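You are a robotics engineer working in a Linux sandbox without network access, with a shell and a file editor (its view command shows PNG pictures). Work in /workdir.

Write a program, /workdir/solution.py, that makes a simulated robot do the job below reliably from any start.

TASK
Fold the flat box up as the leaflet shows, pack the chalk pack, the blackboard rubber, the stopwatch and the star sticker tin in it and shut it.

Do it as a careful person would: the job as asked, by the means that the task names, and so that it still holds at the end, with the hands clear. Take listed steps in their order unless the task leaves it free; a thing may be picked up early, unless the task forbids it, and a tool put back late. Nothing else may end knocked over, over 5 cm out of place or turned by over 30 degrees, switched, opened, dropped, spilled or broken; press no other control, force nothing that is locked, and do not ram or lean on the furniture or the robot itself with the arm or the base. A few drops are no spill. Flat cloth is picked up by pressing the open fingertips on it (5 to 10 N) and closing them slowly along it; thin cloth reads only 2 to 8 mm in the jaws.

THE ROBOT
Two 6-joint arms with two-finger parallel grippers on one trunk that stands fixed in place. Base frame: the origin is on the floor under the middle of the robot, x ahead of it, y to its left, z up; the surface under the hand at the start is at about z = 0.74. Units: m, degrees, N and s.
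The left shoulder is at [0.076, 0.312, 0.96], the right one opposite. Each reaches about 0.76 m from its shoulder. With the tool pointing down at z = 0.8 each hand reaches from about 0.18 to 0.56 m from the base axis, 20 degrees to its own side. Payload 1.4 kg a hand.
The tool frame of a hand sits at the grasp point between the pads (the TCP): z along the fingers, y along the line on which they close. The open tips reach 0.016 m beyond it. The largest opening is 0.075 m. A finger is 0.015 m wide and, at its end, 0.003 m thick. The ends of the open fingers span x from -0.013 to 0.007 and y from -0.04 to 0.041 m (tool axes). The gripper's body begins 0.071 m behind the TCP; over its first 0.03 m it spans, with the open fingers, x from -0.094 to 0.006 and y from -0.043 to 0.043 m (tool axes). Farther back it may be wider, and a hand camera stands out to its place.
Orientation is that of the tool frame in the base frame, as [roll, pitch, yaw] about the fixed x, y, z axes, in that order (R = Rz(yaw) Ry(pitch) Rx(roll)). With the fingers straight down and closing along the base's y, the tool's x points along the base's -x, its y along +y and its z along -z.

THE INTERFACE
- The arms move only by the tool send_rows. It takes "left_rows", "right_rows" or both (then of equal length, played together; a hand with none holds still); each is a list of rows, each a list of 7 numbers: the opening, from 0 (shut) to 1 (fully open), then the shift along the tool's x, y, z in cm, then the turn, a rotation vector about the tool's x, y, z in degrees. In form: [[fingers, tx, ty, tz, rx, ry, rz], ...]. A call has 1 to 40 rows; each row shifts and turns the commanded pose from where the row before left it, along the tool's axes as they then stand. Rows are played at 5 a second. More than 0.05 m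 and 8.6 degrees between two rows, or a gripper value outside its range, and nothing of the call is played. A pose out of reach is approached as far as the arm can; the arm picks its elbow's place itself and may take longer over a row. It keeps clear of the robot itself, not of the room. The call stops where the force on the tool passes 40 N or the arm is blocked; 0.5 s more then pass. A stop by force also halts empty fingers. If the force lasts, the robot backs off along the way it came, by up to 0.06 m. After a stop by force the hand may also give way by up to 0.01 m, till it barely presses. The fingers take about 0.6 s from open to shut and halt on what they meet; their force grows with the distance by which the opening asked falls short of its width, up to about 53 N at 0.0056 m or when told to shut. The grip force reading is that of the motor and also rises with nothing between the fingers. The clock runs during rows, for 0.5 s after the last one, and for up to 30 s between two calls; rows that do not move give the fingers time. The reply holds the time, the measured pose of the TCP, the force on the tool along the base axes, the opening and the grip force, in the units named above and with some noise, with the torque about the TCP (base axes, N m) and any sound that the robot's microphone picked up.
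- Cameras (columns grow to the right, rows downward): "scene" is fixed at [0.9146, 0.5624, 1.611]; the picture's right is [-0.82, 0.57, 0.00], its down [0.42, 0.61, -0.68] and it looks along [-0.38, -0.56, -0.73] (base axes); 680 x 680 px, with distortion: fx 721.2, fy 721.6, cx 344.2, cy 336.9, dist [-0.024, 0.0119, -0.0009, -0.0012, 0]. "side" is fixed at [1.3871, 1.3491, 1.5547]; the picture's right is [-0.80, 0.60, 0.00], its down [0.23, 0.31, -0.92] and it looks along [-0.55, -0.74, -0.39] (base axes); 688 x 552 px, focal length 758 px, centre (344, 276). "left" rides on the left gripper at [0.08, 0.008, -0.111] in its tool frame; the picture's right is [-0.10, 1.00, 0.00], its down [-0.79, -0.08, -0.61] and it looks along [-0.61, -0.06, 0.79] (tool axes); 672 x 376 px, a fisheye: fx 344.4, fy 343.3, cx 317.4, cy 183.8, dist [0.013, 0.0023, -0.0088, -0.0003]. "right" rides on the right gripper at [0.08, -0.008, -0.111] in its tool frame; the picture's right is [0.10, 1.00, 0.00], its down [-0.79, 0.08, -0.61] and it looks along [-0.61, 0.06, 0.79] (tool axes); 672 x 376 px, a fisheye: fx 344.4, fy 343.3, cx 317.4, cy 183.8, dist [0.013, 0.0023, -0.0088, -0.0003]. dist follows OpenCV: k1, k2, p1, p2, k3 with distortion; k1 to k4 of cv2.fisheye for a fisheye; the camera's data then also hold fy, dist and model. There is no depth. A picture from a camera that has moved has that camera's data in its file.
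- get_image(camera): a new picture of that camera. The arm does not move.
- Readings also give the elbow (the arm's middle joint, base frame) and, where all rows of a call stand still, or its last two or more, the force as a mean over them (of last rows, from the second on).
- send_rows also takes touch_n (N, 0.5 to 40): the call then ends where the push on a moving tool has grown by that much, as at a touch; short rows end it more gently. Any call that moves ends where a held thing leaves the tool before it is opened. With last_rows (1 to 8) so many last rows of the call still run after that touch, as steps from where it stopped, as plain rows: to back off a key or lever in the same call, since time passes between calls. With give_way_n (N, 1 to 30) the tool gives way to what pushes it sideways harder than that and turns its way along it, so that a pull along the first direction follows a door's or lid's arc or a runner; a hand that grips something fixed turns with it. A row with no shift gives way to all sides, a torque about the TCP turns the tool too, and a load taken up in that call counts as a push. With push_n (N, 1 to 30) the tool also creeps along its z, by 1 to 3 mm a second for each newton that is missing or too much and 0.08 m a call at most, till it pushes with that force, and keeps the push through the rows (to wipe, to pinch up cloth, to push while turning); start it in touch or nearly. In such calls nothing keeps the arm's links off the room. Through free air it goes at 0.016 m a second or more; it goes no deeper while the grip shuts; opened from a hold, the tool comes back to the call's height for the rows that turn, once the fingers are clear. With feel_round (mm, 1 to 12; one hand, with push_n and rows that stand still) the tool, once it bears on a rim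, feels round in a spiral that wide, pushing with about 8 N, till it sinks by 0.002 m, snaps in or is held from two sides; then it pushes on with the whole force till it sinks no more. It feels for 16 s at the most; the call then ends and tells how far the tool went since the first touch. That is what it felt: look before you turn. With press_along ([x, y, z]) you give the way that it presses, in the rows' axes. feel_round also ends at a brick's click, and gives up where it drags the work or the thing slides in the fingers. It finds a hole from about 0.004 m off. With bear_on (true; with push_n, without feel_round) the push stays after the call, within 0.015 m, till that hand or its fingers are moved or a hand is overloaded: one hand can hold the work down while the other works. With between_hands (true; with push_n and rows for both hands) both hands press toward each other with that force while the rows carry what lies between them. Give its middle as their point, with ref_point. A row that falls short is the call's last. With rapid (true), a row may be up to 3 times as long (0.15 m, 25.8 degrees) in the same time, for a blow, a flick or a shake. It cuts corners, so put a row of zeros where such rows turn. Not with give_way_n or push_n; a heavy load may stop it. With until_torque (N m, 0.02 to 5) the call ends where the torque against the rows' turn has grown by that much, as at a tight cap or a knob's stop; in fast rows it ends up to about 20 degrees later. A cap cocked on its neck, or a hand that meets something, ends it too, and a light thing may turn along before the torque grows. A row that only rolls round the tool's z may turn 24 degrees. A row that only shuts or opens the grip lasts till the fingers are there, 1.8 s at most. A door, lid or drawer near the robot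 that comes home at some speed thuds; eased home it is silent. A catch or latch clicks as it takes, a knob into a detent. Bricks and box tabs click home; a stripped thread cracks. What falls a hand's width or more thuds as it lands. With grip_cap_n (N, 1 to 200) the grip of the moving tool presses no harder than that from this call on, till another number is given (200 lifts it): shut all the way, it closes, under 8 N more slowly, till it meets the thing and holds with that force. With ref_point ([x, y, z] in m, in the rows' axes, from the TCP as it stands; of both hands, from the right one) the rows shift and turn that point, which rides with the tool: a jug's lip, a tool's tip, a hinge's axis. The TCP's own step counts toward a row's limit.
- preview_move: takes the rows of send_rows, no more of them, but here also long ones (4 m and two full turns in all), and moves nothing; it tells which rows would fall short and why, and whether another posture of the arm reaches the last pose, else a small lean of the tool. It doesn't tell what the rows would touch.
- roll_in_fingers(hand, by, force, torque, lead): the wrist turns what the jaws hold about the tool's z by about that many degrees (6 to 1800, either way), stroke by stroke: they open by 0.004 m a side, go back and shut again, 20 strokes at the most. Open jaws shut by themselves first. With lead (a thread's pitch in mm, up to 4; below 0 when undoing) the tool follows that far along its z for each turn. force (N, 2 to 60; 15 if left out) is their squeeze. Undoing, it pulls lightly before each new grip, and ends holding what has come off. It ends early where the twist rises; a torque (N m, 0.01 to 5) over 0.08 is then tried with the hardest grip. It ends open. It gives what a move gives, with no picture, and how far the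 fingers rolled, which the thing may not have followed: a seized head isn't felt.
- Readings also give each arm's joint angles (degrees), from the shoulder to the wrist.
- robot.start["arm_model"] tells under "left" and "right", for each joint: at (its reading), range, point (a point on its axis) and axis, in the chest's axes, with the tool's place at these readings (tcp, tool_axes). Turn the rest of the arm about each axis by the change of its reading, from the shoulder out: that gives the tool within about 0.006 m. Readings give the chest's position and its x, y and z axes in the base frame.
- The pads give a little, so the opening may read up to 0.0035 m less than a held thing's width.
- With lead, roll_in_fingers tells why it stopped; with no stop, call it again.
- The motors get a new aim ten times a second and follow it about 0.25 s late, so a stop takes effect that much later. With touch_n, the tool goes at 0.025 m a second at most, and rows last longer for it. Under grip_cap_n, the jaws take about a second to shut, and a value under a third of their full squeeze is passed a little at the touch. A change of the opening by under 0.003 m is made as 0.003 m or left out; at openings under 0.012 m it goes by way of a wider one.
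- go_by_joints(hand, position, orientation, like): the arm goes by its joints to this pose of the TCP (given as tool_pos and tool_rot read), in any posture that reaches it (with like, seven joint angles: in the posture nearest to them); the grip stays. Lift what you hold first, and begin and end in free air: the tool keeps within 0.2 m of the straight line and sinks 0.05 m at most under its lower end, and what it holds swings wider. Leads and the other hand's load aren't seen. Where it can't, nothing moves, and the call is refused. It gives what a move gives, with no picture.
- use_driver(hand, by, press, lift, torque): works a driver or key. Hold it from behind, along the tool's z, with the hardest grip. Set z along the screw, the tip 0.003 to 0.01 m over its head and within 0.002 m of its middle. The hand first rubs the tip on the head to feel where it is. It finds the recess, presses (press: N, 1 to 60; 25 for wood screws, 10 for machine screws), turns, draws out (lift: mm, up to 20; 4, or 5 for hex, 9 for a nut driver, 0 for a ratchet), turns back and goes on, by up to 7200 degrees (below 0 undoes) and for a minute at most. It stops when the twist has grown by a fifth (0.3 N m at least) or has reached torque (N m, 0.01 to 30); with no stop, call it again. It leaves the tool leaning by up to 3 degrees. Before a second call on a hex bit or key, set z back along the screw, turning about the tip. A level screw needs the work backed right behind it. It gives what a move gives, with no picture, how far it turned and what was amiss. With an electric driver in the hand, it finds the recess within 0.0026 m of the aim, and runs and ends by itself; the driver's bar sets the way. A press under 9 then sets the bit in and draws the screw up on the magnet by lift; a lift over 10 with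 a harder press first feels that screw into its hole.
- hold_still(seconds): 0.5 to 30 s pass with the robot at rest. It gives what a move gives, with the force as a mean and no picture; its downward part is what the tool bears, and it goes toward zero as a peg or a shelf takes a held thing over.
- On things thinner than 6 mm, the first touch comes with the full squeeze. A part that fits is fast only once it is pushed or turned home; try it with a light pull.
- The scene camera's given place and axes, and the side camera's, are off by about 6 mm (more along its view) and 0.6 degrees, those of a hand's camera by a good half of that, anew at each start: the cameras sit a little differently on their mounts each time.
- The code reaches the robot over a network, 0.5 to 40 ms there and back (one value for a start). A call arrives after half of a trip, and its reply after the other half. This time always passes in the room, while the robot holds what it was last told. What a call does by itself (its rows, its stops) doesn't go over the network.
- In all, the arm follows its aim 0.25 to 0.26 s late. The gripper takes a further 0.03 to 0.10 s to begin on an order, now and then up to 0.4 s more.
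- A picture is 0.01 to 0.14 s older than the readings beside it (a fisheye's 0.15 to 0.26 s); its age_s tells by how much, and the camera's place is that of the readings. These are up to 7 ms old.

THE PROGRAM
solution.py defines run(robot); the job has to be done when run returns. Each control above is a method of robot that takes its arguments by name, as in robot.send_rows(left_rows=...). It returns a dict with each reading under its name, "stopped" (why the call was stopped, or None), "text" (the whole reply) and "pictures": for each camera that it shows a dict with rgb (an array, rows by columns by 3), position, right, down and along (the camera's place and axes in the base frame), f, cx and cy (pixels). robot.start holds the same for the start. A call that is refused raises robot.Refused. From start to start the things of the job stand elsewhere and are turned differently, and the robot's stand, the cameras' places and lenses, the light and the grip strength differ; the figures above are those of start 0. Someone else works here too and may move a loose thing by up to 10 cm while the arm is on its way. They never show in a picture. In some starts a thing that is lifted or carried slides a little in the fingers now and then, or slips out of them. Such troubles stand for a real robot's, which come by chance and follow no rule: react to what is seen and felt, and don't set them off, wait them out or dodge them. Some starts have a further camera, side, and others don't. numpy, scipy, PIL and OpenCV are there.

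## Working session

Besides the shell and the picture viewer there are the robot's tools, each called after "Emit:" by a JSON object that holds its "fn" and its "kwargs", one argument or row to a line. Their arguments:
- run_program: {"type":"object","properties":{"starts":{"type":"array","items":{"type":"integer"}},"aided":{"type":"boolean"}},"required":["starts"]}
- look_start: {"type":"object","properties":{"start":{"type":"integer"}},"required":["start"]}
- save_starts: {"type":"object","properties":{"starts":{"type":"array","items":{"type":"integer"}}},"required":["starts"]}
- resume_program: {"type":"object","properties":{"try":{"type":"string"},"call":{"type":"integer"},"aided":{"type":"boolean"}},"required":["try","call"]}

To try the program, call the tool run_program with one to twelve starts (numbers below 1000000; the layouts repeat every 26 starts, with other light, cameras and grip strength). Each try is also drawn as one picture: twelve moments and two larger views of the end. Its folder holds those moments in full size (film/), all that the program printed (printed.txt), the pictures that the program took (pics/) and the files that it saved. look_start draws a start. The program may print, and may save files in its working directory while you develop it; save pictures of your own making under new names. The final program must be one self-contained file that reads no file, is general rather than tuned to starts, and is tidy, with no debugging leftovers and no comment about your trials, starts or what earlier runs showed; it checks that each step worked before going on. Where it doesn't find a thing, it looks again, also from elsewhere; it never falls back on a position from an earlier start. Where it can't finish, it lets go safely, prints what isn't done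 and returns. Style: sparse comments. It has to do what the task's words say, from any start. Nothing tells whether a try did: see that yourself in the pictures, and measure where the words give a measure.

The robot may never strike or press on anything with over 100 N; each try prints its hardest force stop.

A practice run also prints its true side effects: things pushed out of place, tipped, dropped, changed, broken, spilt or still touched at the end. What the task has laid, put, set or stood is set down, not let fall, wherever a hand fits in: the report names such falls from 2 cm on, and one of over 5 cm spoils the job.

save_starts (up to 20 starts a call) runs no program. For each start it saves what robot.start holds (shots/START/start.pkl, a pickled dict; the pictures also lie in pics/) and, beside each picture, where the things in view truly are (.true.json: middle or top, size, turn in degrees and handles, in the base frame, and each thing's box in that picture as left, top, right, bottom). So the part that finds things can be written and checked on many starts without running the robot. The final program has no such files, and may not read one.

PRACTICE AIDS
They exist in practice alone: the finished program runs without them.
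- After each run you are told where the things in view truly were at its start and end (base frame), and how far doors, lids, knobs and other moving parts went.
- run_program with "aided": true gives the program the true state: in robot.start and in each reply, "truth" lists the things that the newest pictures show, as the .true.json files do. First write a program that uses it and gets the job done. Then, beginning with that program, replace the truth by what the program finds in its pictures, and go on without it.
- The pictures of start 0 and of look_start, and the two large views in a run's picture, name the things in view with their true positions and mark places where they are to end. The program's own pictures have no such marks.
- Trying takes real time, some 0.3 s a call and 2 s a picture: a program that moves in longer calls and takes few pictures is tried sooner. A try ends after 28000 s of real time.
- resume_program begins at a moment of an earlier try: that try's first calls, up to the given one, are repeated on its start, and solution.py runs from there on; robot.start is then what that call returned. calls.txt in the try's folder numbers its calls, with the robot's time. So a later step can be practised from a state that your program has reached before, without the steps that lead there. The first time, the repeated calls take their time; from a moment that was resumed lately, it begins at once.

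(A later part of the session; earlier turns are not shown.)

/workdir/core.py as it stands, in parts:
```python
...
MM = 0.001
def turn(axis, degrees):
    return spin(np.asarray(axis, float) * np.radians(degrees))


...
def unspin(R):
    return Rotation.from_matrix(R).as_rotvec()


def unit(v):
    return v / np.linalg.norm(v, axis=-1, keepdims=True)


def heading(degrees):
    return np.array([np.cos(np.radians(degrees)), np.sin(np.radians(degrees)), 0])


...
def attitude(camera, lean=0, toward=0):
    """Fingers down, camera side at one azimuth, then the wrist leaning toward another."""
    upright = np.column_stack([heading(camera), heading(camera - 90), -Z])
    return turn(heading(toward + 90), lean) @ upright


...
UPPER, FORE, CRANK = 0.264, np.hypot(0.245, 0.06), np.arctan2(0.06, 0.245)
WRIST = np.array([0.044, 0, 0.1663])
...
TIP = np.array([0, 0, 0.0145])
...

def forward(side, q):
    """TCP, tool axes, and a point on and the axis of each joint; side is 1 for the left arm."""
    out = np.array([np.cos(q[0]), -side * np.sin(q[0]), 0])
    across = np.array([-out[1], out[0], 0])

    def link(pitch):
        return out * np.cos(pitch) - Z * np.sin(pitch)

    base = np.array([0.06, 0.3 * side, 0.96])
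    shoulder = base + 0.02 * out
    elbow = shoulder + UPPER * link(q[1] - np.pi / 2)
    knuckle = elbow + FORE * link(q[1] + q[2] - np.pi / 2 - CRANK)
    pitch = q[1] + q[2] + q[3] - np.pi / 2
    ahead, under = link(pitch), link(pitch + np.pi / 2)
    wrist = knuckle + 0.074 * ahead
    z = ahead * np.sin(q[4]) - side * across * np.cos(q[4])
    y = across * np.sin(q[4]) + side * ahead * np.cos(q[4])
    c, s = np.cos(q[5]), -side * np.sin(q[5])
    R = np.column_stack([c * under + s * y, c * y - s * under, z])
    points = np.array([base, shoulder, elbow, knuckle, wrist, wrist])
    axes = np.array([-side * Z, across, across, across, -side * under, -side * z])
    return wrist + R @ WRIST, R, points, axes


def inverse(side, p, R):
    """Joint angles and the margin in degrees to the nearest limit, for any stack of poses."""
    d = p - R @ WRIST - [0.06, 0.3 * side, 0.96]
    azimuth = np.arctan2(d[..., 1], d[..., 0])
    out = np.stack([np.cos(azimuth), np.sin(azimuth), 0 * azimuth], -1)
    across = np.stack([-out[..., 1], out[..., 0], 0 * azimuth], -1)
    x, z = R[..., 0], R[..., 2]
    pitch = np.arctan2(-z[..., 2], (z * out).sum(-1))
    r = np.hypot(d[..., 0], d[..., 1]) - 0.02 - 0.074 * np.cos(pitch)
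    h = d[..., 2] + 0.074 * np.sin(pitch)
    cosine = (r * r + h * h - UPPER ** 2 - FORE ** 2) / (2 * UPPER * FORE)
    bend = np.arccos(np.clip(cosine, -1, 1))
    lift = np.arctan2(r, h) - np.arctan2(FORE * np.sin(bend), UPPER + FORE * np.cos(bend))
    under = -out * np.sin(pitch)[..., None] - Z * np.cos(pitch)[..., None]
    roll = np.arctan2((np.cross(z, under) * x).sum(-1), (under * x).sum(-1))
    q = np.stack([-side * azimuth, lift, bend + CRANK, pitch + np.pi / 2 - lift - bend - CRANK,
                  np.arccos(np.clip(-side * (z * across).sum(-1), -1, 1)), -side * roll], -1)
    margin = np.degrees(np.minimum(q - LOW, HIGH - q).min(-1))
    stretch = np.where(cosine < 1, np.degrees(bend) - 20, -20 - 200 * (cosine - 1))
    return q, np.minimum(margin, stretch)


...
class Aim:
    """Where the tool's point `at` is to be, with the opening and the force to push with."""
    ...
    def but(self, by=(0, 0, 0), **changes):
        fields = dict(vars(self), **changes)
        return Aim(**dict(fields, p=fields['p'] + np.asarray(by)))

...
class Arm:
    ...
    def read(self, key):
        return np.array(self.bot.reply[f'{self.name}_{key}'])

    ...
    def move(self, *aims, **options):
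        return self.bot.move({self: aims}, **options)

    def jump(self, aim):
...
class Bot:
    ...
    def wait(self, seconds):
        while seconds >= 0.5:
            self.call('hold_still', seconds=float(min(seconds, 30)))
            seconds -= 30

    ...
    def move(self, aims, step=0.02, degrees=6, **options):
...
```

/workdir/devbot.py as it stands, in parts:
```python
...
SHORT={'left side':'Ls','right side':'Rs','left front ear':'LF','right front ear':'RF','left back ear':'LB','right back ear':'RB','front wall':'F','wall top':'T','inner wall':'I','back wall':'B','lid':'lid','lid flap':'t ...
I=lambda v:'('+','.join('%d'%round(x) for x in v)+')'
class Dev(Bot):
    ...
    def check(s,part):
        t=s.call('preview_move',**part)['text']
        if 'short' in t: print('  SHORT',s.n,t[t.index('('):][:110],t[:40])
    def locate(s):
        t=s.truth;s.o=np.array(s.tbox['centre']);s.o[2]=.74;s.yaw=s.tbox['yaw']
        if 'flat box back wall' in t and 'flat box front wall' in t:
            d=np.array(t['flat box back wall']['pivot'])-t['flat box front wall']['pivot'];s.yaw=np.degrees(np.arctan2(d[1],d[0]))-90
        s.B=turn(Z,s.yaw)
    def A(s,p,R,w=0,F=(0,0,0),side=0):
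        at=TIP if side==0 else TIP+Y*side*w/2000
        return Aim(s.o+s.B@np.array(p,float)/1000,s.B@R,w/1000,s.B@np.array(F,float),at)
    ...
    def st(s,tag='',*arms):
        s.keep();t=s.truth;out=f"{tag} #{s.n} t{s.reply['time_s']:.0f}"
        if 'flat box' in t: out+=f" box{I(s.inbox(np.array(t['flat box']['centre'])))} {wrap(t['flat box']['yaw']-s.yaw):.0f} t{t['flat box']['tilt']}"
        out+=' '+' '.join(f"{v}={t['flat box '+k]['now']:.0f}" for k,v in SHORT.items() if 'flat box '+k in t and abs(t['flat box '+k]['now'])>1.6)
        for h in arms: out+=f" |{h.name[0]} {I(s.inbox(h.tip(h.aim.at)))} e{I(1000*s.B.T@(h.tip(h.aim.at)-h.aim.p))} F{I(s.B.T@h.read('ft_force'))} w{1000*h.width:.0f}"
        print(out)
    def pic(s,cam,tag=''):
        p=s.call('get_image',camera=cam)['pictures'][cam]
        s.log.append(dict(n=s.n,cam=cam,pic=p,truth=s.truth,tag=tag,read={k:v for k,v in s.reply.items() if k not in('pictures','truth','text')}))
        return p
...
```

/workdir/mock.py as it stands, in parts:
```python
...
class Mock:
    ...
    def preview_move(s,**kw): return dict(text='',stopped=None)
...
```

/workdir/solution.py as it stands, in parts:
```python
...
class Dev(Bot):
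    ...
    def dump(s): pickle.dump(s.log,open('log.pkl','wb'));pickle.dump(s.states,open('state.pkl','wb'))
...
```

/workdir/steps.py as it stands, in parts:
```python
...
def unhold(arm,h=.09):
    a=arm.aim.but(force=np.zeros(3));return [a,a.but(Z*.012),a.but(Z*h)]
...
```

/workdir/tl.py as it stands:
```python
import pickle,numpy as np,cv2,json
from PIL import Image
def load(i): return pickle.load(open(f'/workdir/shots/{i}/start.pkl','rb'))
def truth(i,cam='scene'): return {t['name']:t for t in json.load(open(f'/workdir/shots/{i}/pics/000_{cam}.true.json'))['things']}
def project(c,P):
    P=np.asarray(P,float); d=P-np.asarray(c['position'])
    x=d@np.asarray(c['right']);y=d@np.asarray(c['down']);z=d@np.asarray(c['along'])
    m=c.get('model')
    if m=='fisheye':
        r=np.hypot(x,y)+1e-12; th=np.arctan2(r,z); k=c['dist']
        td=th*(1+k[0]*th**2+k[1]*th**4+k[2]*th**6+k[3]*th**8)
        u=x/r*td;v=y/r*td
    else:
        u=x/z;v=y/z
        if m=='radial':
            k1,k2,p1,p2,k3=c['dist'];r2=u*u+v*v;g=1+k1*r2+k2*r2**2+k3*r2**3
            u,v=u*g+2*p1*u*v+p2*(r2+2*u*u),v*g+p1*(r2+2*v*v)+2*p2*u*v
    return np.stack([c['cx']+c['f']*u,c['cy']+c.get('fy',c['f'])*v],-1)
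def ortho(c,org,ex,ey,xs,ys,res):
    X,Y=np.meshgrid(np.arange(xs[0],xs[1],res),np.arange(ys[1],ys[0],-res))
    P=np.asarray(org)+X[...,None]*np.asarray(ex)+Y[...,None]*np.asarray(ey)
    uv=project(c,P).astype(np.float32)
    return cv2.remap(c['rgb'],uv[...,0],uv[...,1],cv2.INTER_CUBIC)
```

Emit:
{"fn": "resume_program", "kwargs": {
  "try": "023_start14",
  "call": 98,
  "aided": true
}}

```text
start 14: the program ran to its end; ended at 364 s after 61 calls; force stops 1, the hardest at 48 N; side effects: none; picture: runs/024_start14/film.png
truly, at the start (base frame, m): flat box middle [0.364, -0.112, 0.741], turned -132.0 degrees; chalk pack middle [0.488, 0.113, 0.754], turned 51.0 degrees; flat box inside top [0.366, -0.113, 0.743], turned -132.0 degrees; blackboard rubber middle [0.558, 0.051, 0.754], turned 44.0 degrees; stopwatch middle [0.563, 0.197, 0.753], turned 58.0 degrees; star sticker tin middle [0.633, 0.132, 0.753], turned 33.0 degrees; flat box front wall middle [0.282, -0.038, 0.741], turned to -0.0 degrees (shut 90.0, open 0.0); flat box right side middle [0.28, -0.206, 0.741], turned to 0.0 degrees (shut 90.0, open 0.0); flat box wall top middle [0.261, -0.019, 0.741], turned to -0.0 degrees (shut 90.0, open 0.0); flat box left front ear middle [0.365, 0.057, 0.741], turned to -0.0 degrees (shut 90.0, open 0.0); flat box right front ear middle [0.196, -0.131, 0.741], turned to -0.0 degrees (shut 90.0, open 0.0); flat box inner wall middle [0.241, -0.001, 0.741], turned to -0.0 degrees (shut 90.0, open 0.0); flat box back wall middle [0.447, -0.187, 0.741], turned to -0.0 degrees (shut 90.0, open 0.0); flat box left side middle [0.449, -0.018, 0.741], turned to 0.0 degrees (shut 90.0, open 0.0); flat box right back ear middle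 [0.362, -0.28, 0.741], turned to 0.0 degrees (shut 90.0, open 0.0); desk things tray middle [0.558, 0.119, 0.746], turned 48.0 degrees
truly, at the end (base frame, m): flat box middle [0.377, -0.164, 0.741], turned -128.0 degrees; chalk pack middle [0.488, 0.113, 0.754], turned 51.0 degrees; flat box inside top [0.378, -0.165, 0.743], turned -128.0 degrees; blackboard rubber middle [0.558, 0.051, 0.754], turned 44.0 degrees; stopwatch middle [0.563, 0.197, 0.753], turned 58.0 degrees; star sticker tin middle [0.633, 0.132, 0.753], turned 33.0 degrees; flat box right side middle [0.308, -0.252, 0.764], turned to 65.5 degrees (shut 90.0, open 0.0); flat box left front ear middle [0.355, -0.011, 0.766], turned to 1.3 degrees (shut 90.0, open 0.0); flat box right back ear middle [0.395, -0.32, 0.764], turned to 1.4 degrees (shut 90.0, open 0.0); flat box right front ear middle [0.22, -0.181, 0.764], turned to 1.3 degrees (shut 90.0, open 0.0); flat box left side middle [0.444, -0.08, 0.766], turned to 76.6 degrees (shut 90.0, open 0.0); flat box front wall middle [0.29, -0.095, 0.742], turned to 0.0 degrees (shut 90.0, open 0.0); flat box wall top middle [0.268, -0.078, 0.742], turned to 0.4 degrees (shut 90.0, open 0.0); flat box back wall middle [0.464, -0.233, 0.743], turned to 2.9 degrees (shut 90.0, open 0.0); flat box inner wall middle [0.246, -0.061, 0.742], turned to 0.7 degrees (shut 90.0, open 0.0); flat box left back ear middle [0.531, -0.148, 0.765], turned to -1.0 degrees (shut 90.0, open 0.0)
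truly, parts that move: flat box front wall turns from 90 (shut) to 0 (open) degrees: -0 at the start, -1.4 to 0.2 on the way, 0 at the end; flat box right side turns from 90 (shut) to 0 (open) degrees: 0 at the start, 0 to 136.7 on the way, 65.5 at the end; flat box wall top turns from 90 (shut) to 0 (open) degrees: -0 at the start, -0 to 0.4 on the way, 0.4 at the end; flat box left front ear turns from 90 (shut) to 0 (open) degrees: -0 at the start, -0.1 to 13.6 on the way, 1.3 at the end; flat box right front ear turns from 90 (shut) to 0 (open) degrees: -0 at the start, -4.4 to 2.8 on the way, 1.3 at the end; flat box inner wall turns from 90 (shut) to 0 (open) degrees: -0 at the start, -0 to 0.7 on the way, 0.7 at the end; flat box back wall turns from 90 (shut) to 0 (open) degrees: -0 at the start, -0 to 2.9 on the way, 2.9 at the end; flat box left side turns from 90 (shut) to 0 (open) degrees: 0 at the start, 0 to 129.2 on the way, 76.6 at the end
 -0 t0 Ls=77 Rs=81 B=2 |r (140,-113,31) e(-1,3,0) F(1,0,2) w0 |l (-36,-48,-1) e(-1,-8,-4) F(-1,-2,24) w0
  SHORT 105 (row 2: the arm would meet the other arm; short by 0.018 m and 1.0 degrees; no clear posture reaches the last  right hand would fall short: row 2, 3, 4
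to 50 #106 t312 box(0,0,1) -0 t0 Ls=77 Rs=81 RF=3 B=2 |r (130,-113,31) e(43,5,-4) F(4,1,1) w0
  SHORT 107 (row 2: the arm would meet the other arm; short by 0.007 m and 0.0 degrees; another posture of the arm reaches right hand would fall short: row 2, 3 (r
to 100 #108 t313 box(0,0,1) -0 t0 Ls=77 Rs=81 RF=3 B=2 |r (129,-113,31) e(54,-29,-10) F(3,1,0) w0
to 150 #110 t315 box(0,0,1) -0 t0 Ls=77 Rs=81 B=2 |r (156,-93,29) e(63,-35,-12) F(-3,-1,-2) w0
  SHORT 111 (row 4: the arm would meet the other arm; short by 0.004 m and 0.0 degrees; no clear posture reaches the last  right hand would fall short: row 4, 6, 7
off #114 t319 box(1,1,1) -0 t0 Ls=77 Rs=81 B=2
hold RB #118 t324 box(1,1,1) -0 t0 Ls=77 Rs=81 B=2 |r (183,97,18) e(47,-20,-13) F(-1,0,2) w0 |l (-34,-50,-2) e(1,-10,-5) F(-1,0,25) w0
to 50 #120 t326 box(1,1,1) -0 t0 Ls=77 Rs=95 RB=10 |r (120,92,22) e(41,-17,-13) F(2,3,1) w0
to 100 #122 t328 box(1,1,1) -0 t0 Ls=77 Rs=97 B=2 |r (121,69,27) e(46,-17,-15) F(-3,7,-2) w0
to 150 #124 t330 box(1,1,1) -0 t0 Ls=77 Rs=81 B=2 |r (148,32,26) e(56,-27,-16) F(-4,4,-3) w0
off #128 t334 box(1,1,1) -0 t0 Ls=77 Rs=81 B=2
hold LB #132 t340 box(1,1,1) -0 t0 Ls=77 Rs=81 B=2 |r (-94,95,15) e(44,-21,-14) F(0,1,1) w0 |l (-21,-59,-1) e(-1,-9,-4) F(0,-2,25) w0
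to 50 #134 t341 box(1,1,1) -0 t0 Ls=77 Rs=81 B=2 |r (-35,84,16) e(51,-30,-20) F(-6,4,-2) w0
to 100 #136 t343 box(1,1,1) -0 t0 Ls=77 Rs=81 B=2 |r (-34,52,27) e(45,-32,-17) F(-5,4,-1) w0
to 150 #138 t345 box(1,1,1) -0 t0 Ls=77 Rs=81 B=2 |r (-59,29,27) e(40,-28,-14) F(5,-2,1) w0
off #142 t349 box(0,1,1) -0 t0 Ls=77 Rs=81 B=2
  stopped 146 stopped in row 13 (right hand): the force on the tool passed its limit at 48 N (the readings are from after the stop); the commanded pose is now the measured one
hold LF #146 t354 box(-1,1,1) -0 t0 Ls=76 Rs=65 B=3 |l (-128,-112,41) e(0,0,0) F(0,0,0) w0 |r (88,5,3) e(0,0,0) F(0,1,3) w0
to 50 #148 t356 box(0,0,2) -0 t0 Ls=98 Rs=65 LF=14 LB=-2 B=3 |l (-94,-115,38) e(-6,0,1) F(-4,-7,0) w0
to 100 #150 t358 box(-1,4,2) -1 t0 Ls=103 Rs=65 LF=12 LB=-2 B=2 |l (-95,-101,42) e(-17,-11,-2) F(-3,-9,1) w0
to 150 #152 t360 box(0,8,1) -3 t0 Ls=91 Rs=66 B=2 |l (-113,-58,40) e(-15,-2,-1) F(0,-8,1) w0
off #156 t363 box(11,2,1) 4 t0 Ls=77 Rs=66 B=3
```

```bash
cd /workdir
cat > e7.py <<'E'
def run(robot):
    import pickle
    b=Bot(robot);rng=np.random.default_rng(1);out=[]
    def row(a,c):
        return [1,*(100*a[1].T@(c[0]-a[0])).tolist(),*np.degrees(unspin(a[1].T@c[1])).tolist()]
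    def rnd(side,p):
        for _ in range(200):
            R=attitude(rng.uniform(0,360),rng.uniform(0,50),rng.uniform(0,360))
            if all(inverse(side,x,R)[1]>3 for x in p): return R
    b.left.jump(Aim([.33,.3,.9],attitude(180)));b.right.jump(Aim([.33,-.3,.9],attitude(180)))
    k=0
    while k<520:
        if k<330:
            c=np.array([rng.uniform(.27,.5),rng.uniform(-.25,.1),rng.uniform(.76,.85)]);e=c+rng.normal(0,[.05,.02,.02])
            s=e+heading(rng.uniform(-150,-40))*.27
            mv,fx=(b.right,b.left)
            if k%2: mv,fx=fx,mv;s=e+heading(rng.uniform(40,150))*.27
            Rf,Rm=rnd(fx.side,[c]),rnd(mv.side,[s,e])
            if Rf is None or Rm is None: continue
            fixed=[(c,Rf)]*28
        else:
            mv,fx=(b.right,b.left) if k%3 else (b.left,b.right)
            a=heading(-mv.side*rng.uniform(-40,85));o=np.array([.06,.3*mv.side,rng.uniform(.755,.9)]);s=o+a*.42;e=o+a*.15
            Rm=rnd(mv.side,[s,(s+e)/2])
            if Rm is None: continue
            fixed=[fx.command]*28
        seq=[(s+(e-s)*t,Rm) for t in np.linspace(0,1,28)]
        rows={a.name+'_rows':[row(u,v) for u,v in zip([a.command]+q[:-1],q)] for a,q in((mv,seq),(fx,fixed))}
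        try: t=robot.preview_move(**rows)['text']
        except robot.Refused as x: t='REF '+str(x)
        out.append((mv.side,seq,fixed[0],t));k+=1
    pickle.dump(out,open('probe.pkl','wb'))
E
cat core.py e7.py > solution.py; python3 mock.py 14
```

```text
MOCK END 0
```

Emit:
{"fn": "run_program", "kwargs": {
  "starts": [14],
  "aided": true
}}

```text
start 14: the program ran to its end; ended at 18 s after 522 calls; force stops 0; side effects: none; picture: runs/025_start14/film.png
truly, at the start (base frame, m): flat box middle [0.364, -0.112, 0.741], turned -132.0 degrees; chalk pack middle [0.488, 0.113, 0.754], turned 51.0 degrees; flat box inside top [0.366, -0.113, 0.743], turned -132.0 degrees; blackboard rubber middle [0.558, 0.051, 0.754], turned 44.0 degrees; stopwatch middle [0.563, 0.197, 0.753], turned 58.0 degrees; star sticker tin middle [0.633, 0.132, 0.753], turned 33.0 degrees; flat box front wall middle [0.282, -0.038, 0.741], turned to -0.0 degrees (shut 90.0, open 0.0); flat box right side middle [0.28, -0.206, 0.741], turned to 0.0 degrees (shut 90.0, open 0.0); flat box wall top middle [0.261, -0.019, 0.741], turned to -0.0 degrees (shut 90.0, open 0.0); flat box left front ear middle [0.365, 0.057, 0.741], turned to -0.0 degrees (shut 90.0, open 0.0); flat box right front ear middle [0.196, -0.131, 0.741], turned to -0.0 degrees (shut 90.0, open 0.0); flat box inner wall middle [0.241, -0.001, 0.741], turned to -0.0 degrees (shut 90.0, open 0.0); flat box back wall middle [0.447, -0.187, 0.741], turned to -0.0 degrees (shut 90.0, open 0.0); flat box left side middle [0.449, -0.018, 0.741], turned to 0.0 degrees (shut 90.0, open 0.0); flat box right back ear middle [0.362, -0.28, 0.741], turned to 0.0 degrees (shut 90.0, open 0.0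); desk things tray middle [0.558, 0.119, 0.746], turned 48.0 degrees
truly, at the end (base frame, m): flat box middle [0.364, -0.112, 0.741], turned -132.0 degrees; chalk pack middle [0.488, 0.113, 0.754], turned 51.0 degrees; flat box inside top [0.366, -0.113, 0.743], turned -132.0 degrees; blackboard rubber middle [0.558, 0.051, 0.754], turned 44.0 degrees; stopwatch middle [0.563, 0.197, 0.753], turned 58.0 degrees; star sticker tin middle [0.633, 0.132, 0.753], turned 33.0 degrees; flat box right back ear middle [0.362, -0.28, 0.741], turned to 0.0 degrees (shut 90.0, open 0.0); flat box right side middle [0.28, -0.206, 0.741], turned to 0.0 degrees (shut 90.0, open 0.0); flat box right lid wing middle [0.451, -0.346, 0.741], turned to 0.0 degrees (shut 90.0, open 0.0); flat box back wall middle [0.447, -0.187, 0.741], turned to -0.0 degrees (shut 90.0, open 0.0); flat box lid middle [0.526, -0.258, 0.741], turned to 0.0 degrees (shut 90.0, open 0.0); flat box right front ear middle [0.196, -0.131, 0.741], turned to -0.0 degrees (shut 90.0, open 0.0); flat box left front ear middle [0.365, 0.057, 0.741], turned to -0.0 degrees (shut 90.0, open 0.0); flat box front wall middle [0.282, -0.038, 0.741], turned to -0.0 degrees (shut 90.0, open 0.0); flat box lid flap middle [0.601, -0.326, 0.741], turned to 0.0 degrees (shut 90.0, open 0.0); flat box left back ear middle [0.531, -0.093, 0.741], turned to 0.0 degrees (shut 90.0, open 0.0)
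truly, parts that move: flat box front wall turns from 90 (shut) to 0 (open) degrees: -0 at the start, -0 to -0 on the way, -0 at the end; flat box right side turns from 90 (shut) to 0 (open) degrees: 0 at the start, 0 to 0 on the way, 0 at the end; flat box wall top turns from 90 (shut) to 0 (open) degrees: -0 at the start, -0 to -0 on the way, -0 at the end; flat box left front ear turns from 90 (shut) to 0 (open) degrees: -0 at the start, -0 to -0 on the way, -0 at the end; flat box right front ear turns from 90 (shut) to 0 (open) degrees: -0 at the start, -0 to -0 on the way, -0 at the end; flat box inner wall turns from 90 (shut) to 0 (open) degrees: -0 at the start, -0 to -0 on the way, -0 at the end; flat box back wall turns from 90 (shut) to 0 (open) degrees: -0 at the start, -0 to -0 on the way, -0 at the end; flat box left side turns from 90 (shut) to 0 (open) degrees: 0 at the start, 0 to 0 on the way, 0 at the end
```

```bash
cd /workdir; cat > /tmp/t.py <<'E'
import pickle,re,collections,numpy as np
d=pickle.load(open('/workdir/runs/025_start14/probe.pkl','rb'))
for i in (0,1,2,3,340,341): print(d[i][3][:330])
c=collections.Counter()
for k,(s,seq,f,t) in enumerate(d):
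    m=re.findall(r'\(row (\d+): ([^;]*);',t)
    c[(k<330,tuple((min(int(a),2),b) for a,b in m))]+=1
for k,v in c.most_common(20): print(v,k)
E
python3 /tmp/t.py
```

```text
every row is in reach
left hand would fall short: row 1, 2, 3, 4, 5, 6, 7, 8, 9, 10, 11, 12, 13, 14, 15, 16, 17, 18, 19, 20, 21, 22, 23, 24, 25, 26, 27, 28 (row 1: the arm would meet the robot's body; short by 0.019 m and 14.0 degrees; another posture of the arm reaches the last pose)
right hand would fall short: row 13, 14, 15, 16, 17, 18, 19, 20, 21, 22, 23, 24, 25, 26, 27, 28 (row 13: the arm would meet the other arm; short by 0.011 m and 0.0 degrees; another posture of the arm reaches the last pose)
left hand would fall short: row 28 (row 28: the arm would meet the other arm; short by 0.012 m and 0.0 degrees; another posture of the arm reaches the last pose)
right hand would fall short: row 5, 6, 7, 8, 9, 10, 11, 12, 13, 14, 15, 16, 17, 18, 19, 20, 21, 22, 23, 24, 25, 26, 27, 28 (row 5: the arm would meet the robot's body; short by 0.01 m and 0.0 degrees; no clear posture reaches the last pose from here)
right hand would fall short: row 22, 23, 24, 25, 26, 27, 28 (row 22: the arm would meet the robot's body; short by 0.013 m and 0.0 degrees; no clear posture reaches the last pose from here)
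184 (True, ((2, 'the arm would meet the other arm'),))
119 (False, ((2, "the arm would meet the robot's body"),))
78 (True, ((1, "the arm would meet the robot's body"),))
51 (True, ())
40 (False, ())
25 (False, ((1, "the arm would meet the robot's body"),))
4 (True, ((2, "the arm would meet the robot's body"),))
4 (False, ((2, 'joint 3 at its end (1 is at the shoulder)'),))
3 (True, ((2, 'the arm would meet the other arm'), (1, 'the arm would meet the other arm')))
3 (True, ((1, 'the arm would meet the other arm'), (1, "the arm would meet the robot's body")))
2 (True, ((1, "the arm would meet the robot's body"), (1, 'the arm would meet the other arm')))
2 (True, ((1, "the arm would meet the robot's body"), (2, 'the arm would meet the other arm')))
2 (False, ((1, 'joint 6 at its end (1 is at the shoulder)'),))
1 (True, ((1, 'the arm would meet the other arm'), (1, 'the arm would meet the other arm')))
1 (True, ((1, 'the arm would meet the other arm'),))
1 (True, ((1, 'joint 6 at its end (1 is at the shoulder)'),))
```

```bash
cd /workdir; cat > fitcol.py <<'E'
import pickle,re,numpy as np
from core import *
np.set_printoptions(suppress=True,precision=0,linewidth=150)
d=pickle.load(open('/workdir/runs/025_start14/probe.pkl','rb'))
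def frames(side,p,R):
    q=inverse(side,p,R)[0];_,_,P,A=forward(side,q)
    under=-side*A[4];ahead=unit(P[4]-P[3]);f=unit(P[3]-P[2])
    return [(p,R),(P[4],np.column_stack([ahead,A[1],under])),(P[3],np.column_stack([f,A[1],np.cross(f,A[1])]))]
# frame, xyz, r, mirror y
S=[(0,[0,30,-5],15,1),(0,[-25,30,-40],28,1),(0,[-70,28,-80],30,1),(0,[-18,28,-80],30,1),(0,[-44,0,-125],35,0),(0,[85,0,-120],30,0),(0,[35,0,-125],20,0),
   (1,[0,0,0],38,0),(1,[0,0,-65],38,0),(1,[-45,0,-60],35,0),(2,[0,0,0],45,0),(2,[-60,0,0],35,0),(2,[-120,0,15],35,0),(2,[-180,0,15],35,0),(2,[-252,0,0],45,0)]
x0=np.array([[*s[1],s[2]] for s in S],float)
def balls(F,x):
    C=[];r=[]
    for s,v in zip(S,x):
        for m in ((1,-1) if s[3] else (1,)):
            C.append(F[s[0]][0]+F[s[0]][1]@(v[:3]*[1,m,1])/1000);r.append(v[3]/1000)
    return np.stack(C,-2)*1000,np.array(r)*1000
def stack(L): return [(np.array([f[i][0] for f in L]),np.array([f[i][1] for f in L])) for i in range(3)]
A=[];B=[];kind=[];BA=[];bk=[];bs=[]
for k,(s,seq,f,t) in enumerate(d):
    m=re.findall(r'\(row (\d+): ([^;]*);',t)
    if len(m)>1 or (m and int(m[0][0])==1): continue
    n=int(m[0][0])-1 if m else 28
    if m and 'joint' in m[0][1]: continue
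    if m:
        F=frames(s,(seq[n][0]+seq[n-1][0])/2,seq[n][1])
        if 'other' in m[0][1]: A.append(F);B.append(frames(-s,*f));kind.append(0)
        else: BA.append(F);bk.append(0);bs.append(s)
    for j in range(n-2,-1,-5):
        if inverse(s,*seq[j])[1]<0: continue
        F=frames(s,*seq[j])
        if k<330: A.append(F);B.append(frames(-s,*f));kind.append(1)
        BA.append(F);bk.append(1);bs.append(s)
A,B,BA=stack(A),stack(B),stack(BA);kind=np.array(kind);bk=np.array(bk);bs=np.array(bs)
def gap(x):
    (a,r),(b,_)=balls(A,x),balls(B,x);return (np.linalg.norm(a[:,:,None]-b[:,None],axis=-1)-r[:,None]-r).min((1,2))
y0=np.array([110,830,60,740,900.])
def bgap(x,y,all=False):
    a,r=balls(BA,x);a=a[:,:-3];r=r[:-3]
    beam=np.hypot(np.maximum(a[...,0]-y[0],0),np.maximum(a[...,2]-y[1],0))-r
    post=np.hypot(np.hypot(a[...,0]-60,a[...,1]-300*bs[:,None])-y[2],np.maximum(a[...,2]-1000,0))-r
    return (beam.min(1),post.min(1)) if all else np.minimum(beam,post).min(1)
def res(v):
    x=v[:x0.size].reshape(x0.shape);g=gap(x);h=bgap(x,v[x0.size:])
    return np.r_[np.where(kind,np.minimum(g,0),g)/4,np.where(bk,np.minimum(h,0),h)/6,((x-x0)/[12,3,12,10]).ravel(),(v[x0.size:]-y0)/60]
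r=least_squares(res,np.r_[x0.ravel(),y0],loss='soft_l1');x=r.x[:x0.size].reshape(x0.shape);y=r.x[x0.size:]
print(np.c_[[s[0] for s in S],x],y);g=gap(x);h=bgap(x,y)
print(np.percentile(g[kind==0],[0,2,10,50,90,98,100]),np.percentile(g[kind==1],[0,1,5]))
print(np.percentile(h[bk==0],[0,2,10,50,90,98,100]),np.percentile(h[bk==1],[0,1,5]))
i=np.where(bk==0)[0];i=i[np.argsort(-h[i])[:8]]
for j in i: print(h[j].round(),bs[j],BA[0][0][j]*1000,np.degrees(inverse(bs[j],BA[0][0][j],BA[0][1][j])[0]))
E
python3 fitcol.py
```

```text
[[   0.    2.   59.   -2.    0.]
 [   0.  -37.   30.  -36.    6.]
 [   0.  -95.   62.  -51.    1.]
 [   0.  -23.   38.  -98.   10.]
 [   0.  -48.   -1. -122.   11.]
 [   0.   98.   -1. -131.    3.]
 [   0.   71.   -0. -123.    6.]
 [   1.    8.    1.   -7.   33.]
 [   1.    5.    1.  -69.   33.]
 [   1.  -18.    1.  -71.   30.]
 [   2.    6.   -1.   -2.   47.]
 [   2.  -51.   -1.  -28.   19.]
 [   2. -120.   -1.   24.   30.]
 [   2. -183.    0.    4.   43.]
 [   2. -252.   -0.    0.   45.]] [176. 871.  63. 740. 900.]
[-15.  -9.  -5.   0.   5.   9.  21.] [-4. -0.  6.]
[-26. -17.  -3.  -0.   2.  10.  19.] [-20.  -1.   1.]
19.0 -1 [ 203. -360.  892.] [-24. -13. 137.  56.  90.   6.]
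17.0 1 [112. -61. 900.] [ 97.  22. 103.  50. 112. -63.]
10.0 -1 [ 245. -290.  855.] [-38.  -9. 157.  27.  49.  24.]
9.0 -1 [ 153. -106.  872.] [ 76.   2. 129.  57.  90. -75.]
8.0 -1 [ 219. -187.  875.] [  3. -35. 163.  23.  58.  26.]
4.0 1 [237. 306. 831.] [-25. -13. 155.  26.  63. -10.]
4.0 1 [214. 360. 787.] [-36.   4. 152.  22.  71. -19.]
4.0 -1 [ 223. -364.  801.] [ 11.  -7. 165.   9. 115. -35.]
```

```bash
cd /workdir; python3 - <<'E'
s=open('fitcol.py').read()
a=s.index('S=[(0');b=s.index('x0=')
s=s[:a]+"""S=[(0,[0,41,8],6,1),(0,[-8,45,-15],13,1),(0,[-12,50,-40],15,1),(0,[-45,50,-42],15,1),(0,[-76,48,-56],18,1),
   (0,[-72,22,-78],25,1),(0,[-18,22,-78],25,1),(0,[-44,0,-120],33,0),(0,[85,0,-122],22,0),(0,[40,0,-115],14,0),
   (1,[0,0,0],37,0),(1,[0,0,-35],33,0),(1,[0,0,-69],35,0),(1,[-40,0,-62],28,0),(2,[0,0,0],45,0),(2,[-60,0,0],28,0),(2,[-120,0,20],30,0),(2,[-183,0,10],38,0),(2,[-252,0,0],45,0)]
"""+s[b:]
s=s.replace("/[12,3,12,10]","/[4,2,4,2]")
open('fitcol.py','w').write(s)
E
python3 fitcol.py
```

```text
[[   0.   -0.   42.  138.    0.]
 [   0.  -10.   45.  -16.    2.]
 [   0.   -3.   72.  -47.    4.]
 [   0.  -55.   49.  -48.    7.]
 [   0.  -87.   57.  -48.    3.]
 [   0.  -89.   22.  -80.    7.]
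 [   0.  -18.   22.  -75.    9.]
 [   0.  -50.    1. -129.   22.]
 [   0.   95.    0. -128.    5.]
 [   0.   49.   -0. -115.    6.]
 [   1.   19.   -1.  -12.   28.]
 [   1.   -3.   -1.  -33.   31.]
 [   1.    8.    0.  -67.   33.]
 [   1.  -26.    1.  -67.   30.]
 [   2.  -28.   -2.   19.   46.]
 [   2.  -59.   -0.   -3.   28.]
 [   2. -119.   -1.   23.   29.]
 [   2. -183.    0.   10.   38.]
 [   2. -252.   -0.    0.   45.]] [547. 743. 111. 740. 900.]
[-15.  -7.  -5.   0.   8.  14.  17.] [-4. -2.  1.]
[-17. -10.  -4.  -0.  -0.   3.  19.] [-13.  -4.  -0.]
19.0 1 [112. -61. 900.] [ 97.  22. 103.  50. 112. -63.]
4.0 -1 [ 219. -187.  875.] [  3. -35. 163.  23.  58.  26.]
3.0 1 [210. 192. 888.] [ 71. -12. 146.  43. 130.  -3.]
3.0 -1 [ 203. -360.  892.] [-24. -13. 137.  56.  90.   6.]
2.0 -1 [ 269. -352.  881.] [ -5. -24. 148.  30. 103.   5.]
2.0 -1 [ 191. -105.  879.] [ 74.  15. 118.  60. 125.  36.]
-0.0 -1 [ 254. -284.  773.] [  2.   5. 153.  10.  93.  21.]
-0.0 -1 [ 245. -384.  785.] [-44.  11. 147.  23.  54. -54.]
```

```bash
cd /workdir; python3 - <<'E'
s=open('fitcol.py').read()
s=s[:s.index('def res(v)')]
exec(s)
g=gap(x0);print('arm-arm fixed',np.percentile(g[kind==0],[0,2,10,50,90,98,100]),np.percentile(g[kind==1],[0,1,5]))
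a,r=balls(BA,x0);a=a[:,:-4];r=r[:-4]
def body(y):
    beam=np.hypot(np.maximum(a[...,0]-y[0],0),np.maximum(np.maximum(a[...,2]-y[1],y[2]-a[...,2]),0))-r
    post=np.hypot(np.maximum(np.hypot(a[...,0]-60,a[...,1]-300*bs[:,None])-y[3],0),np.maximum(np.maximum(a[...,2]-y[4],y[1]-a[...,2]),0))-r
    return beam.min(1),post.min(1)
best=None
for y0 in ([130,860,780,50,1000],[150,840,700,60,1000],[110,880,800,50,1000]):
    o=least_squares(lambda y:np.where(bk,np.minimum(np.minimum(*body(y)),0),np.minimum(*body(y)))/5,y0,loss='soft_l1');h=np.minimum(*body(o.x));print(o.x,o.cost,np.percentile(h[bk==0],[0,2,10,50,90,98,100]),np.percentile(h[bk==1],[0,1,5]))
i=np.where(bk==0)[0];i=i[np.argsort(-h[i])[:12]]
for j in i: print(h[j].round(),bs[j],BA[0][0][j]*1000,np.degrees(inverse(bs[j],BA[0][0][j],BA[0][1][j])[0]))
E
```

```text
arm-arm fixed [-44. -37. -30. -16.   0.   7.  13.] [-45. -35. -26.]
[164. 851. 807.  52. 986.] 77.82765545786769 [-25. -21.  -7.   1.   7.  11.  25.] [-25.   3.  11.]
[164. 852. 700.  52. 986.] 82.47760653436094 [-25. -21.  -7.   1.   7.  11.  25.] [-25.   2.  11.]
[163. 854. 763.  52. 986.] 83.58540964624662 [-25. -21.  -8.   1.   7.  11.  22.] [-25.   2.  11.]
22.0 1 [112. -61. 900.] [ 97.  22. 103.  50. 112. -63.]
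12.0 -1 [ 223. -364.  801.] [ 11.  -7. 165.   9. 115. -35.]
11.0 -1 [ 245. -290.  855.] [-38.  -9. 157.  27.  49.  24.]
11.0 -1 [ 203. -360.  892.] [-24. -13. 137.  56.  90.   6.]
11.0 -1 [ 269. -352.  881.] [ -5. -24. 148.  30. 103.   5.]
9.0 -1 [ 218. -348.  775.] [-30.   9. 151.  20.  82.  18.]
9.0 1 [217. 397. 808.] [-33.  -5. 151.  30.  74. -72.]
8.0 1 [251. 437. 814.] [-42. -15. 166.  -5.  91.  45.]
8.0 -1 [ 192. -186.  842.] [ 36. -10. 146.  37.  90.  17.]
8.0 -1 [ 252. -397.  792.] [-55.   6. 158.  -0.  58.  20.]
8.0 1 [235. 307. 802.] [ -1. -11. 158.  24. 105.  69.]
8.0 -1 [196.  71. 867.] [ 82.  29.  98.  49. 105. -78.]
```

```bash
cd /workdir; python3 - <<'E'
s=open('core.py').read()
a=s.index('def forward(');b=s.index('def inverse(')
s=s[:a]+'''def forward(side, q):
    """TCP, tool axes, and a point on and the axis of each joint; side is 1 for the left arm."""
    q = np.moveaxis(q, -1, 0)[..., None]
    out = X * np.cos(q[0]) - side * Y * np.sin(q[0])
    across = Y * np.cos(q[0]) + side * X * np.sin(q[0])

    def link(pitch):
        return out * np.cos(pitch) - Z * np.sin(pitch)

    base = 0 * out + [0.06, 0.3 * side, 0.96]
    shoulder = base + 0.02 * out
    elbow = shoulder + UPPER * link(q[1] - np.pi / 2)
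    knuckle = elbow + FORE * link(q[1] + q[2] - np.pi / 2 - CRANK)
    pitch = q[1] + q[2] + q[3] - np.pi / 2
    ahead, under = link(pitch), link(pitch + np.pi / 2)
    wrist = knuckle + 0.074 * ahead
    z = ahead * np.sin(q[4]) - side * across * np.cos(q[4])
    y = across * np.sin(q[4]) + side * ahead * np.cos(q[4])
    c, s = np.cos(q[5]), -side * np.sin(q[5])
    R = np.stack([c * under + s * y, c * y - s * under, z], -1)
    points = np.stack([base, shoulder, elbow, knuckle, wrist, wrist], -2)
    axes = np.stack([0 * out - side * Z, across, across, across, -side * under, -side * z], -2)
    return wrist + R @ WRIST, R, points, axes


'''+s[b:]
open('core.py','w').write(s)
E
cat > plan.py <<'E'


# ---------------------------------------------------------------- the box

TABLE = 0.74


def _panels():
    panels = {
        'base': (None, None, 0, (-101.5, 101.5, -86.5, 86.5)),
        'front': ('base', -Y, 86.5, (-101.5, 101.5, -135.6, -86.5)),
        'top': ('front', -Y, 135.6, (-98.5, 98.5, -142.4, -135.6)),
        'inner': ('top', -Y, 142.4, (-98.5, 98.5, -190.5, -142.4)),
        'back': ('base', Y, 86.5, (-101.5, 101.5, 86.5, 136.1)),
        'lid': ('back', Y, 136.1, (-97.5, 97.5, 136.1, 298.5)),
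        'tuck': ('lid', Y, 298.5, (-92, 92, 298.5, 338.5)),
    }
    for s, side in ((-1, 'left'), (1, 'right')):
        def span(a, b):
            return tuple(sorted((s * a, s * b)))
        panels[f'{side} side'] = ('base', s * X, 101.5, span(101.5, 150.8) + (-83.2, 83.2))
        panels[f'{side} front ear'] = (f'{side} side', -Y, 83.2, span(104.5, 150) + (-142, -83.2))
        panels[f'{side} back ear'] = (f'{side} side', Y, 83.2, span(104.5, 150) + (83.2, 138))
        panels[f'{side} wing'] = ('lid', s * X, 97.5, span(97.5, 137.8) + (150, 285))
    return panels


PANELS = _panels()  # parent, way out from the crease, the crease's distance, extent in the flat blank (mm)
MID = 1.4


class Box:
    """The blank's pose and its folds. Points are given in mm as they lie in the flat blank."""

    def __init__(self, origin, yaw, angles=None):
        self.origin, self.yaw = np.array(origin, float), yaw
        self.angles = dict(angles or dict.fromkeys(PANELS, 0.0))
        self.R = turn(Z, yaw)
        self.frames = {'base': (self.R, self.origin)}

    def folded(self, angles):
        return Box(self.origin, self.yaw, {**self.angles, **angles})

    def frame(self, name):
        if name not in self.frames:
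            parent, out, distance, _ = PANELS[name]
            R, t = self.frame(parent)
            crease = (out * distance + MID * Z) * MM
            fold = turn(np.cross(out, Z), self.angles[name])
            self.frames[name] = R @ fold, t + R @ (crease - fold @ crease)
        return self.frames[name]

    def point(self, p, name='base'):
        R, t = self.frame(name)
        return t + np.asarray(p, float) @ R.T * MM

    def local(self, p, name='base'):
        R, t = self.frame(name)
        return (p - t) @ R / MM

    def aim(self, p, R, width=0, force=(0, 0, 0), name='base', at=TIP):
        axes = self.frame(name)[0]
        return Aim(self.point(p, name), axes @ R, width * MM, axes @ np.asarray(force, float), at)

    def distance(self, points, skip=()):
        nearest = np.full(points.shape[:-1], 1e3)
        for name, (_, _, _, (x0, x1, y0, y1)) in PANELS.items():
            if name not in skip and self.frame(name)[0][2, 2] < 0.99:
                p = self.local(points, name)
                nearest = np.minimum(nearest, np.linalg.norm(p - np.clip(p, [x0, y0, 0], [x1, y1, 3]), axis=-1))
        return nearest * MM


# ---------------------------------------------------------------- room to move

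FINGER_BALLS = np.array([[0, 3, 8, 6], [-8, 5, -15, 12], [-12, 12, -40, 14], [-42, 12, -42, 14], [-76, 11, -58, 16]]) * MM
HAND_BALLS = np.array([[-72, 22, -78, 25], [-72, -22, -78, 25], [-18, 22, -78, 25], [-18, -22, -78, 25],
                       [-44, 0, -120, 33], [85, 0, -122, 22], [40, 0, -115, 14], [-44, 0, -166, 37]]) * MM
RADII = np.r_[FINGER_BALLS[:, 3], FINGER_BALLS[:, 3], HAND_BALLS[:, 3], 0.035, 0.03, 0.045, 0.03, 0.034, 0.038, 0.045]
FINGERS = slice(0, 10)
BEHIND_FINGERS = slice(10, None)
HAND = slice(0, 20)


class Sweep:
    """An arm in many poses, as balls, with the room in m that its joints and the robot's own body leave."""

    def __init__(self, side, p, R, width):
        self.q, margin = inverse(side, p, R)
        _, _, joints, axes = forward(side, self.q)
        finger = FINGER_BALLS[:, :3] + np.asarray(width)[..., None, None] / 2 * Y + 0 * p[..., None, :]
        hand = np.concatenate([finger, finger * [1, -1, 1], HAND_BALLS[:, :3] + 0 * p[..., None, :]], -2)
        elbow, knuckle, wrist = (joints[..., [j], :] for j in (2, 3, 4))
        motor = side * axes[..., [4], :]
        links = [wrist + 0.069 * motor, (wrist + knuckle) / 2 + 0.062 * motor]
        links += [knuckle + (elbow - knuckle) * t for t in (0, 0.25, 0.5, 0.75, 1)]
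        self.balls = np.concatenate([p[..., None, :] + hand @ np.swapaxes(R, -1, -2), *links], -2)
        x, y, z = np.moveaxis(self.balls[..., HAND, :], -1, 0)
        beam = np.hypot(np.maximum(x - 0.164, 0), np.maximum(z - 0.852, 0))
        post = np.hypot(np.maximum(np.hypot(x - 0.06, np.abs(y) - 0.3) - 0.052, 0), np.maximum(z - 0.99, 0))
        body = (np.minimum(beam, post) - RADII[HAND]).min(-1) - 0.005
        table = (z - RADII[HAND])[..., BEHIND_FINGERS].min(-1) - TABLE
        joint_room = np.minimum(margin, 152 - np.degrees(self.q[..., 2])) * 0.002
        self.room = np.minimum(np.minimum(body, table), joint_room)

    @classmethod
    def of(cls, arm, aims):
        aims = np.array(aims, dtype=object)
        def stack(name):
            values = np.array([getattr(aim, name) for aim in aims.flat])
            return values.reshape(aims.shape + values.shape[1:])
        return cls(arm.side, stack('tcp'), stack('R'), stack('width'))

    def gap_to(self, other):
        theirs = other.balls.reshape(-1, 3)
        radii = np.tile(RADII, len(theirs) // len(RADII))
        squares = (self.balls ** 2).sum(-1)[..., None] + (theirs ** 2).sum(-1) - 2 * self.balls @ theirs.T
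        return (np.sqrt(np.maximum(squares, 0)) - radii - RADII[:, None]).min((-1, -2))

    def gap_from(self, obstacle, part=HAND, **options):
        return (obstacle.distance(self.balls[..., part, :], **options) - RADII[part]).min(-1)
E
python3 - <<'E'
s=open('/workdir/devbot.py').read()
s=s.replace("if 'short' in t: print('  SHORT',s.n,t[t.index('('):][:110],t[:40])","if 'short' in t: raise Exception(('SHORT',s.n,t[t.index('('):][:110],t[:40]))")
s=s.replace("        s.B=turn(Z,s.yaw)\n","""        s.B=turn(Z,s.yaw)
        s.box=Box(s.o,s.yaw,s.box.angles if hasattr(s,'box') else None).folded({NAME.get(k,k):t['flat box '+k]['now'] for k in SHORT if 'flat box '+k in t})
""")
s=s.replace("I=lambda","NAME={'front wall':'front','wall top':'top','inner wall':'inner','back wall':'back','lid flap':'tuck','left lid wing':'left wing','right lid wing':'right wing'}\nI=lambda")
open('/workdir/devbot.py','w').write(s)
E
cat >> steps.py <<'E'
def pick_holder(b,arm,sweep,spots,boxes):
    c=[b.box.aim((*p,3),attitude(cam,l,t)) for p in spots for cam in range(0,360,30) for l,t in [(0,0)]+[(l,t) for l in(15,30,42) for t in range(0,360,45)]]
    S=Sweep.of(arm,c);i=np.where(S.room>.008)[0];c=[c[j] for j in i];S=Sweep.of(arm,c)
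    m=np.minimum(S.room,S.gap_to(sweep)-.005)
    for x in boxes: m=np.minimum(m,S.gap_from(x))
    lean=np.array([np.degrees(np.arccos(-a.R[2,2])) for a in c])
    j=np.argmax(np.minimum(m,.03)-lean*.0003);return c[j],m[j]
def travel(b,goals):
    """joint-space, both arms"""
    q0={a:inverse(a.side,a.aim.tcp,a.aim.R)[0] for a in goals};q1={a:inverse(a.side,g.tcp,g.R)[0] for a,g in goals.items()}
    n=int(max(np.degrees(np.abs(q1[a]-q0[a])*[1.5,1.5,1.5,1,1,1]).max() for a in goals)/7)+1
    P={a:[Aim(*forward(a.side,q0[a]+(q1[a]-q0[a])*t)[:2],g.width,at=[0,0,0]) for t in np.arange(1,n+1)/n] for a,g in goals.items()}
    b.move(P,step=.045,degrees=8)
def park(arm): return Aim([.30,.25*arm.side,.92],attitude(180,15,180),arm.aim.width)
def press(a,N=24): return [a.but(.012*Z),a,a.but(force=-N*Z)]
def ear_plans(b,k,top):
    s=1 if 'right' in k else -1;sy=1 if 'back' in k else -1;side=k.split()[0]+' side';out=[]
    for arm in(b.right,b.left):
      for flip in(1,-1):
        for f0 in(0,15,30):
          for ths in(90,80):
            Rg=np.column_stack([flip*sy*Y,np.cross(-s*X,flip*sy*Y),-s*X])
            f=lambda ph,w=0,Rg=Rg,ths=ths,flip=flip:b.box.folded({side:ths,k:ph}).aim((s*130,sy*(83.2+(42 if flip>0 else 25)),MID),Rg,w,name=k)
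            S=Sweep.of(arm,[f(f0,55).but(.04*Z)]+[f(a) for a in np.linspace(f0,top,6)])
            out.append((min(S.room.min(),.02)-f0*.0002-(90-ths)*.0002,arm,f,f0,S,(arm.name,flip,f0,ths,round(S.room.min()*1000))))
    return sorted(out,key=lambda x:-x[0])
E
cat > e8.py <<'E'
def run(robot):
    b=Dev(robot,14,98,'023_start14');L,R=b.left,b.right;A=b.A
    try:
        b.box=b.box.folded({'left side':77,'right side':81})
        for k in('right front ear','left front ear','right back ear','left back ear'):
            top=135;_,P,f,f0,S,info=ear_plans(b,k,top)[0];H=L if P is R else R
            h,m=pick_holder(b,H,S,[(x,y) for x in(-60,0,60) for y in((-165,-115) if 'back' in k else (112,170,240))],[b.box])
            print(k,info,I(b.box.local(h.p)),round(m*1000))
            travel(b,{H:park(H)});travel(b,{P:f(f0,55).but(.05*Z)});travel(b,{H:h.but(.09*Z)})
            b.move({H:press(h),P:[f(f0,55)]},step=.012)
            P.move(*[f(f0,w) for w in(40,25,10,0,0,0)]);b.st('grip',P,H)
            for lo,hi in((f0,70),(70,top)):
                P.move(*[f(a) for a in np.linspace(lo,hi,10)]);b.st('to %d'%hi,P)
            b.wait(20)
            P.move(*[f(a) for a in np.linspace(top,80,9)],*[f(80,w) for w in (10,20,30,30,30)])
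            b.move({P:unhold(P,.06),H:unhold(H)});b.locate();b.st('off');b.pic(P.name)
        b.pic('scene')
    finally: b.dump()
E
cat core.py plan.py devbot.py steps.py e8.py > solution.py; python3 mock.py 14 .383 -.155 -132
```

```text
right front ear ('left', 1, 0, 90, 7) (0,170,3) 35
grip; to 70; to 135;   REACH left row 4 / 9 [ 0.27  -0.146  0.848] [ 70.  66.  33.  80.  92. -54.] -1.0
off; left front ear ('right', 1, 0, 90, 67) (60,112,3) -5
grip; to 70; to 135; off; right back ear ('right', -1, 0, 90, 65) (-60,-165,3) 51
grip; to 70; to 135; off; left back ear ('right', 1, 15, 90, 30) (-60,-165,3) 51
grip; to 70; to 135; off; MOCK END 209.40000000000006
```

```bash
cd /workdir; sed -i "s/\[(x,y) for x in(-60,0,60) for y in((-165,-115) if 'back' in k else (112,170,240))\],\[b.box\])/[(x,y) for x in(-65,0,65) for y in(-165,-115,-45,45,112,170,240)],[b.box.folded({k:a}) for a in(0,45,90,135)])/" e8.py; cat core.py plan.py devbot.py steps.py e8.py > solution.py; time python3 mock.py 14 .383 -.155 -132
```

```text
right front ear ('left', 1, 0, 90, 7) (0,170,3) 35
grip; to 70; to 135;   REACH left row 4 / 9 [ 0.27  -0.146  0.848] [ 70.  66.  33.  80.  92. -54.] -1.0
off; left front ear ('right', 1, 0, 90, 67) (0,-45,3) 20
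grip; to 70; to 135; off; right back ear ('right', -1, 0, 90, 65) (-65,-165,3) 52
grip; to 70; to 135; off; left back ear ('right', 1, 15, 90, 30) (-65,-165,3) 52
grip; to 70; to 135; off; MOCK END 199.40000000000003
real	0m2.072s
user	0m1.967s
sys	0m0.284s
```

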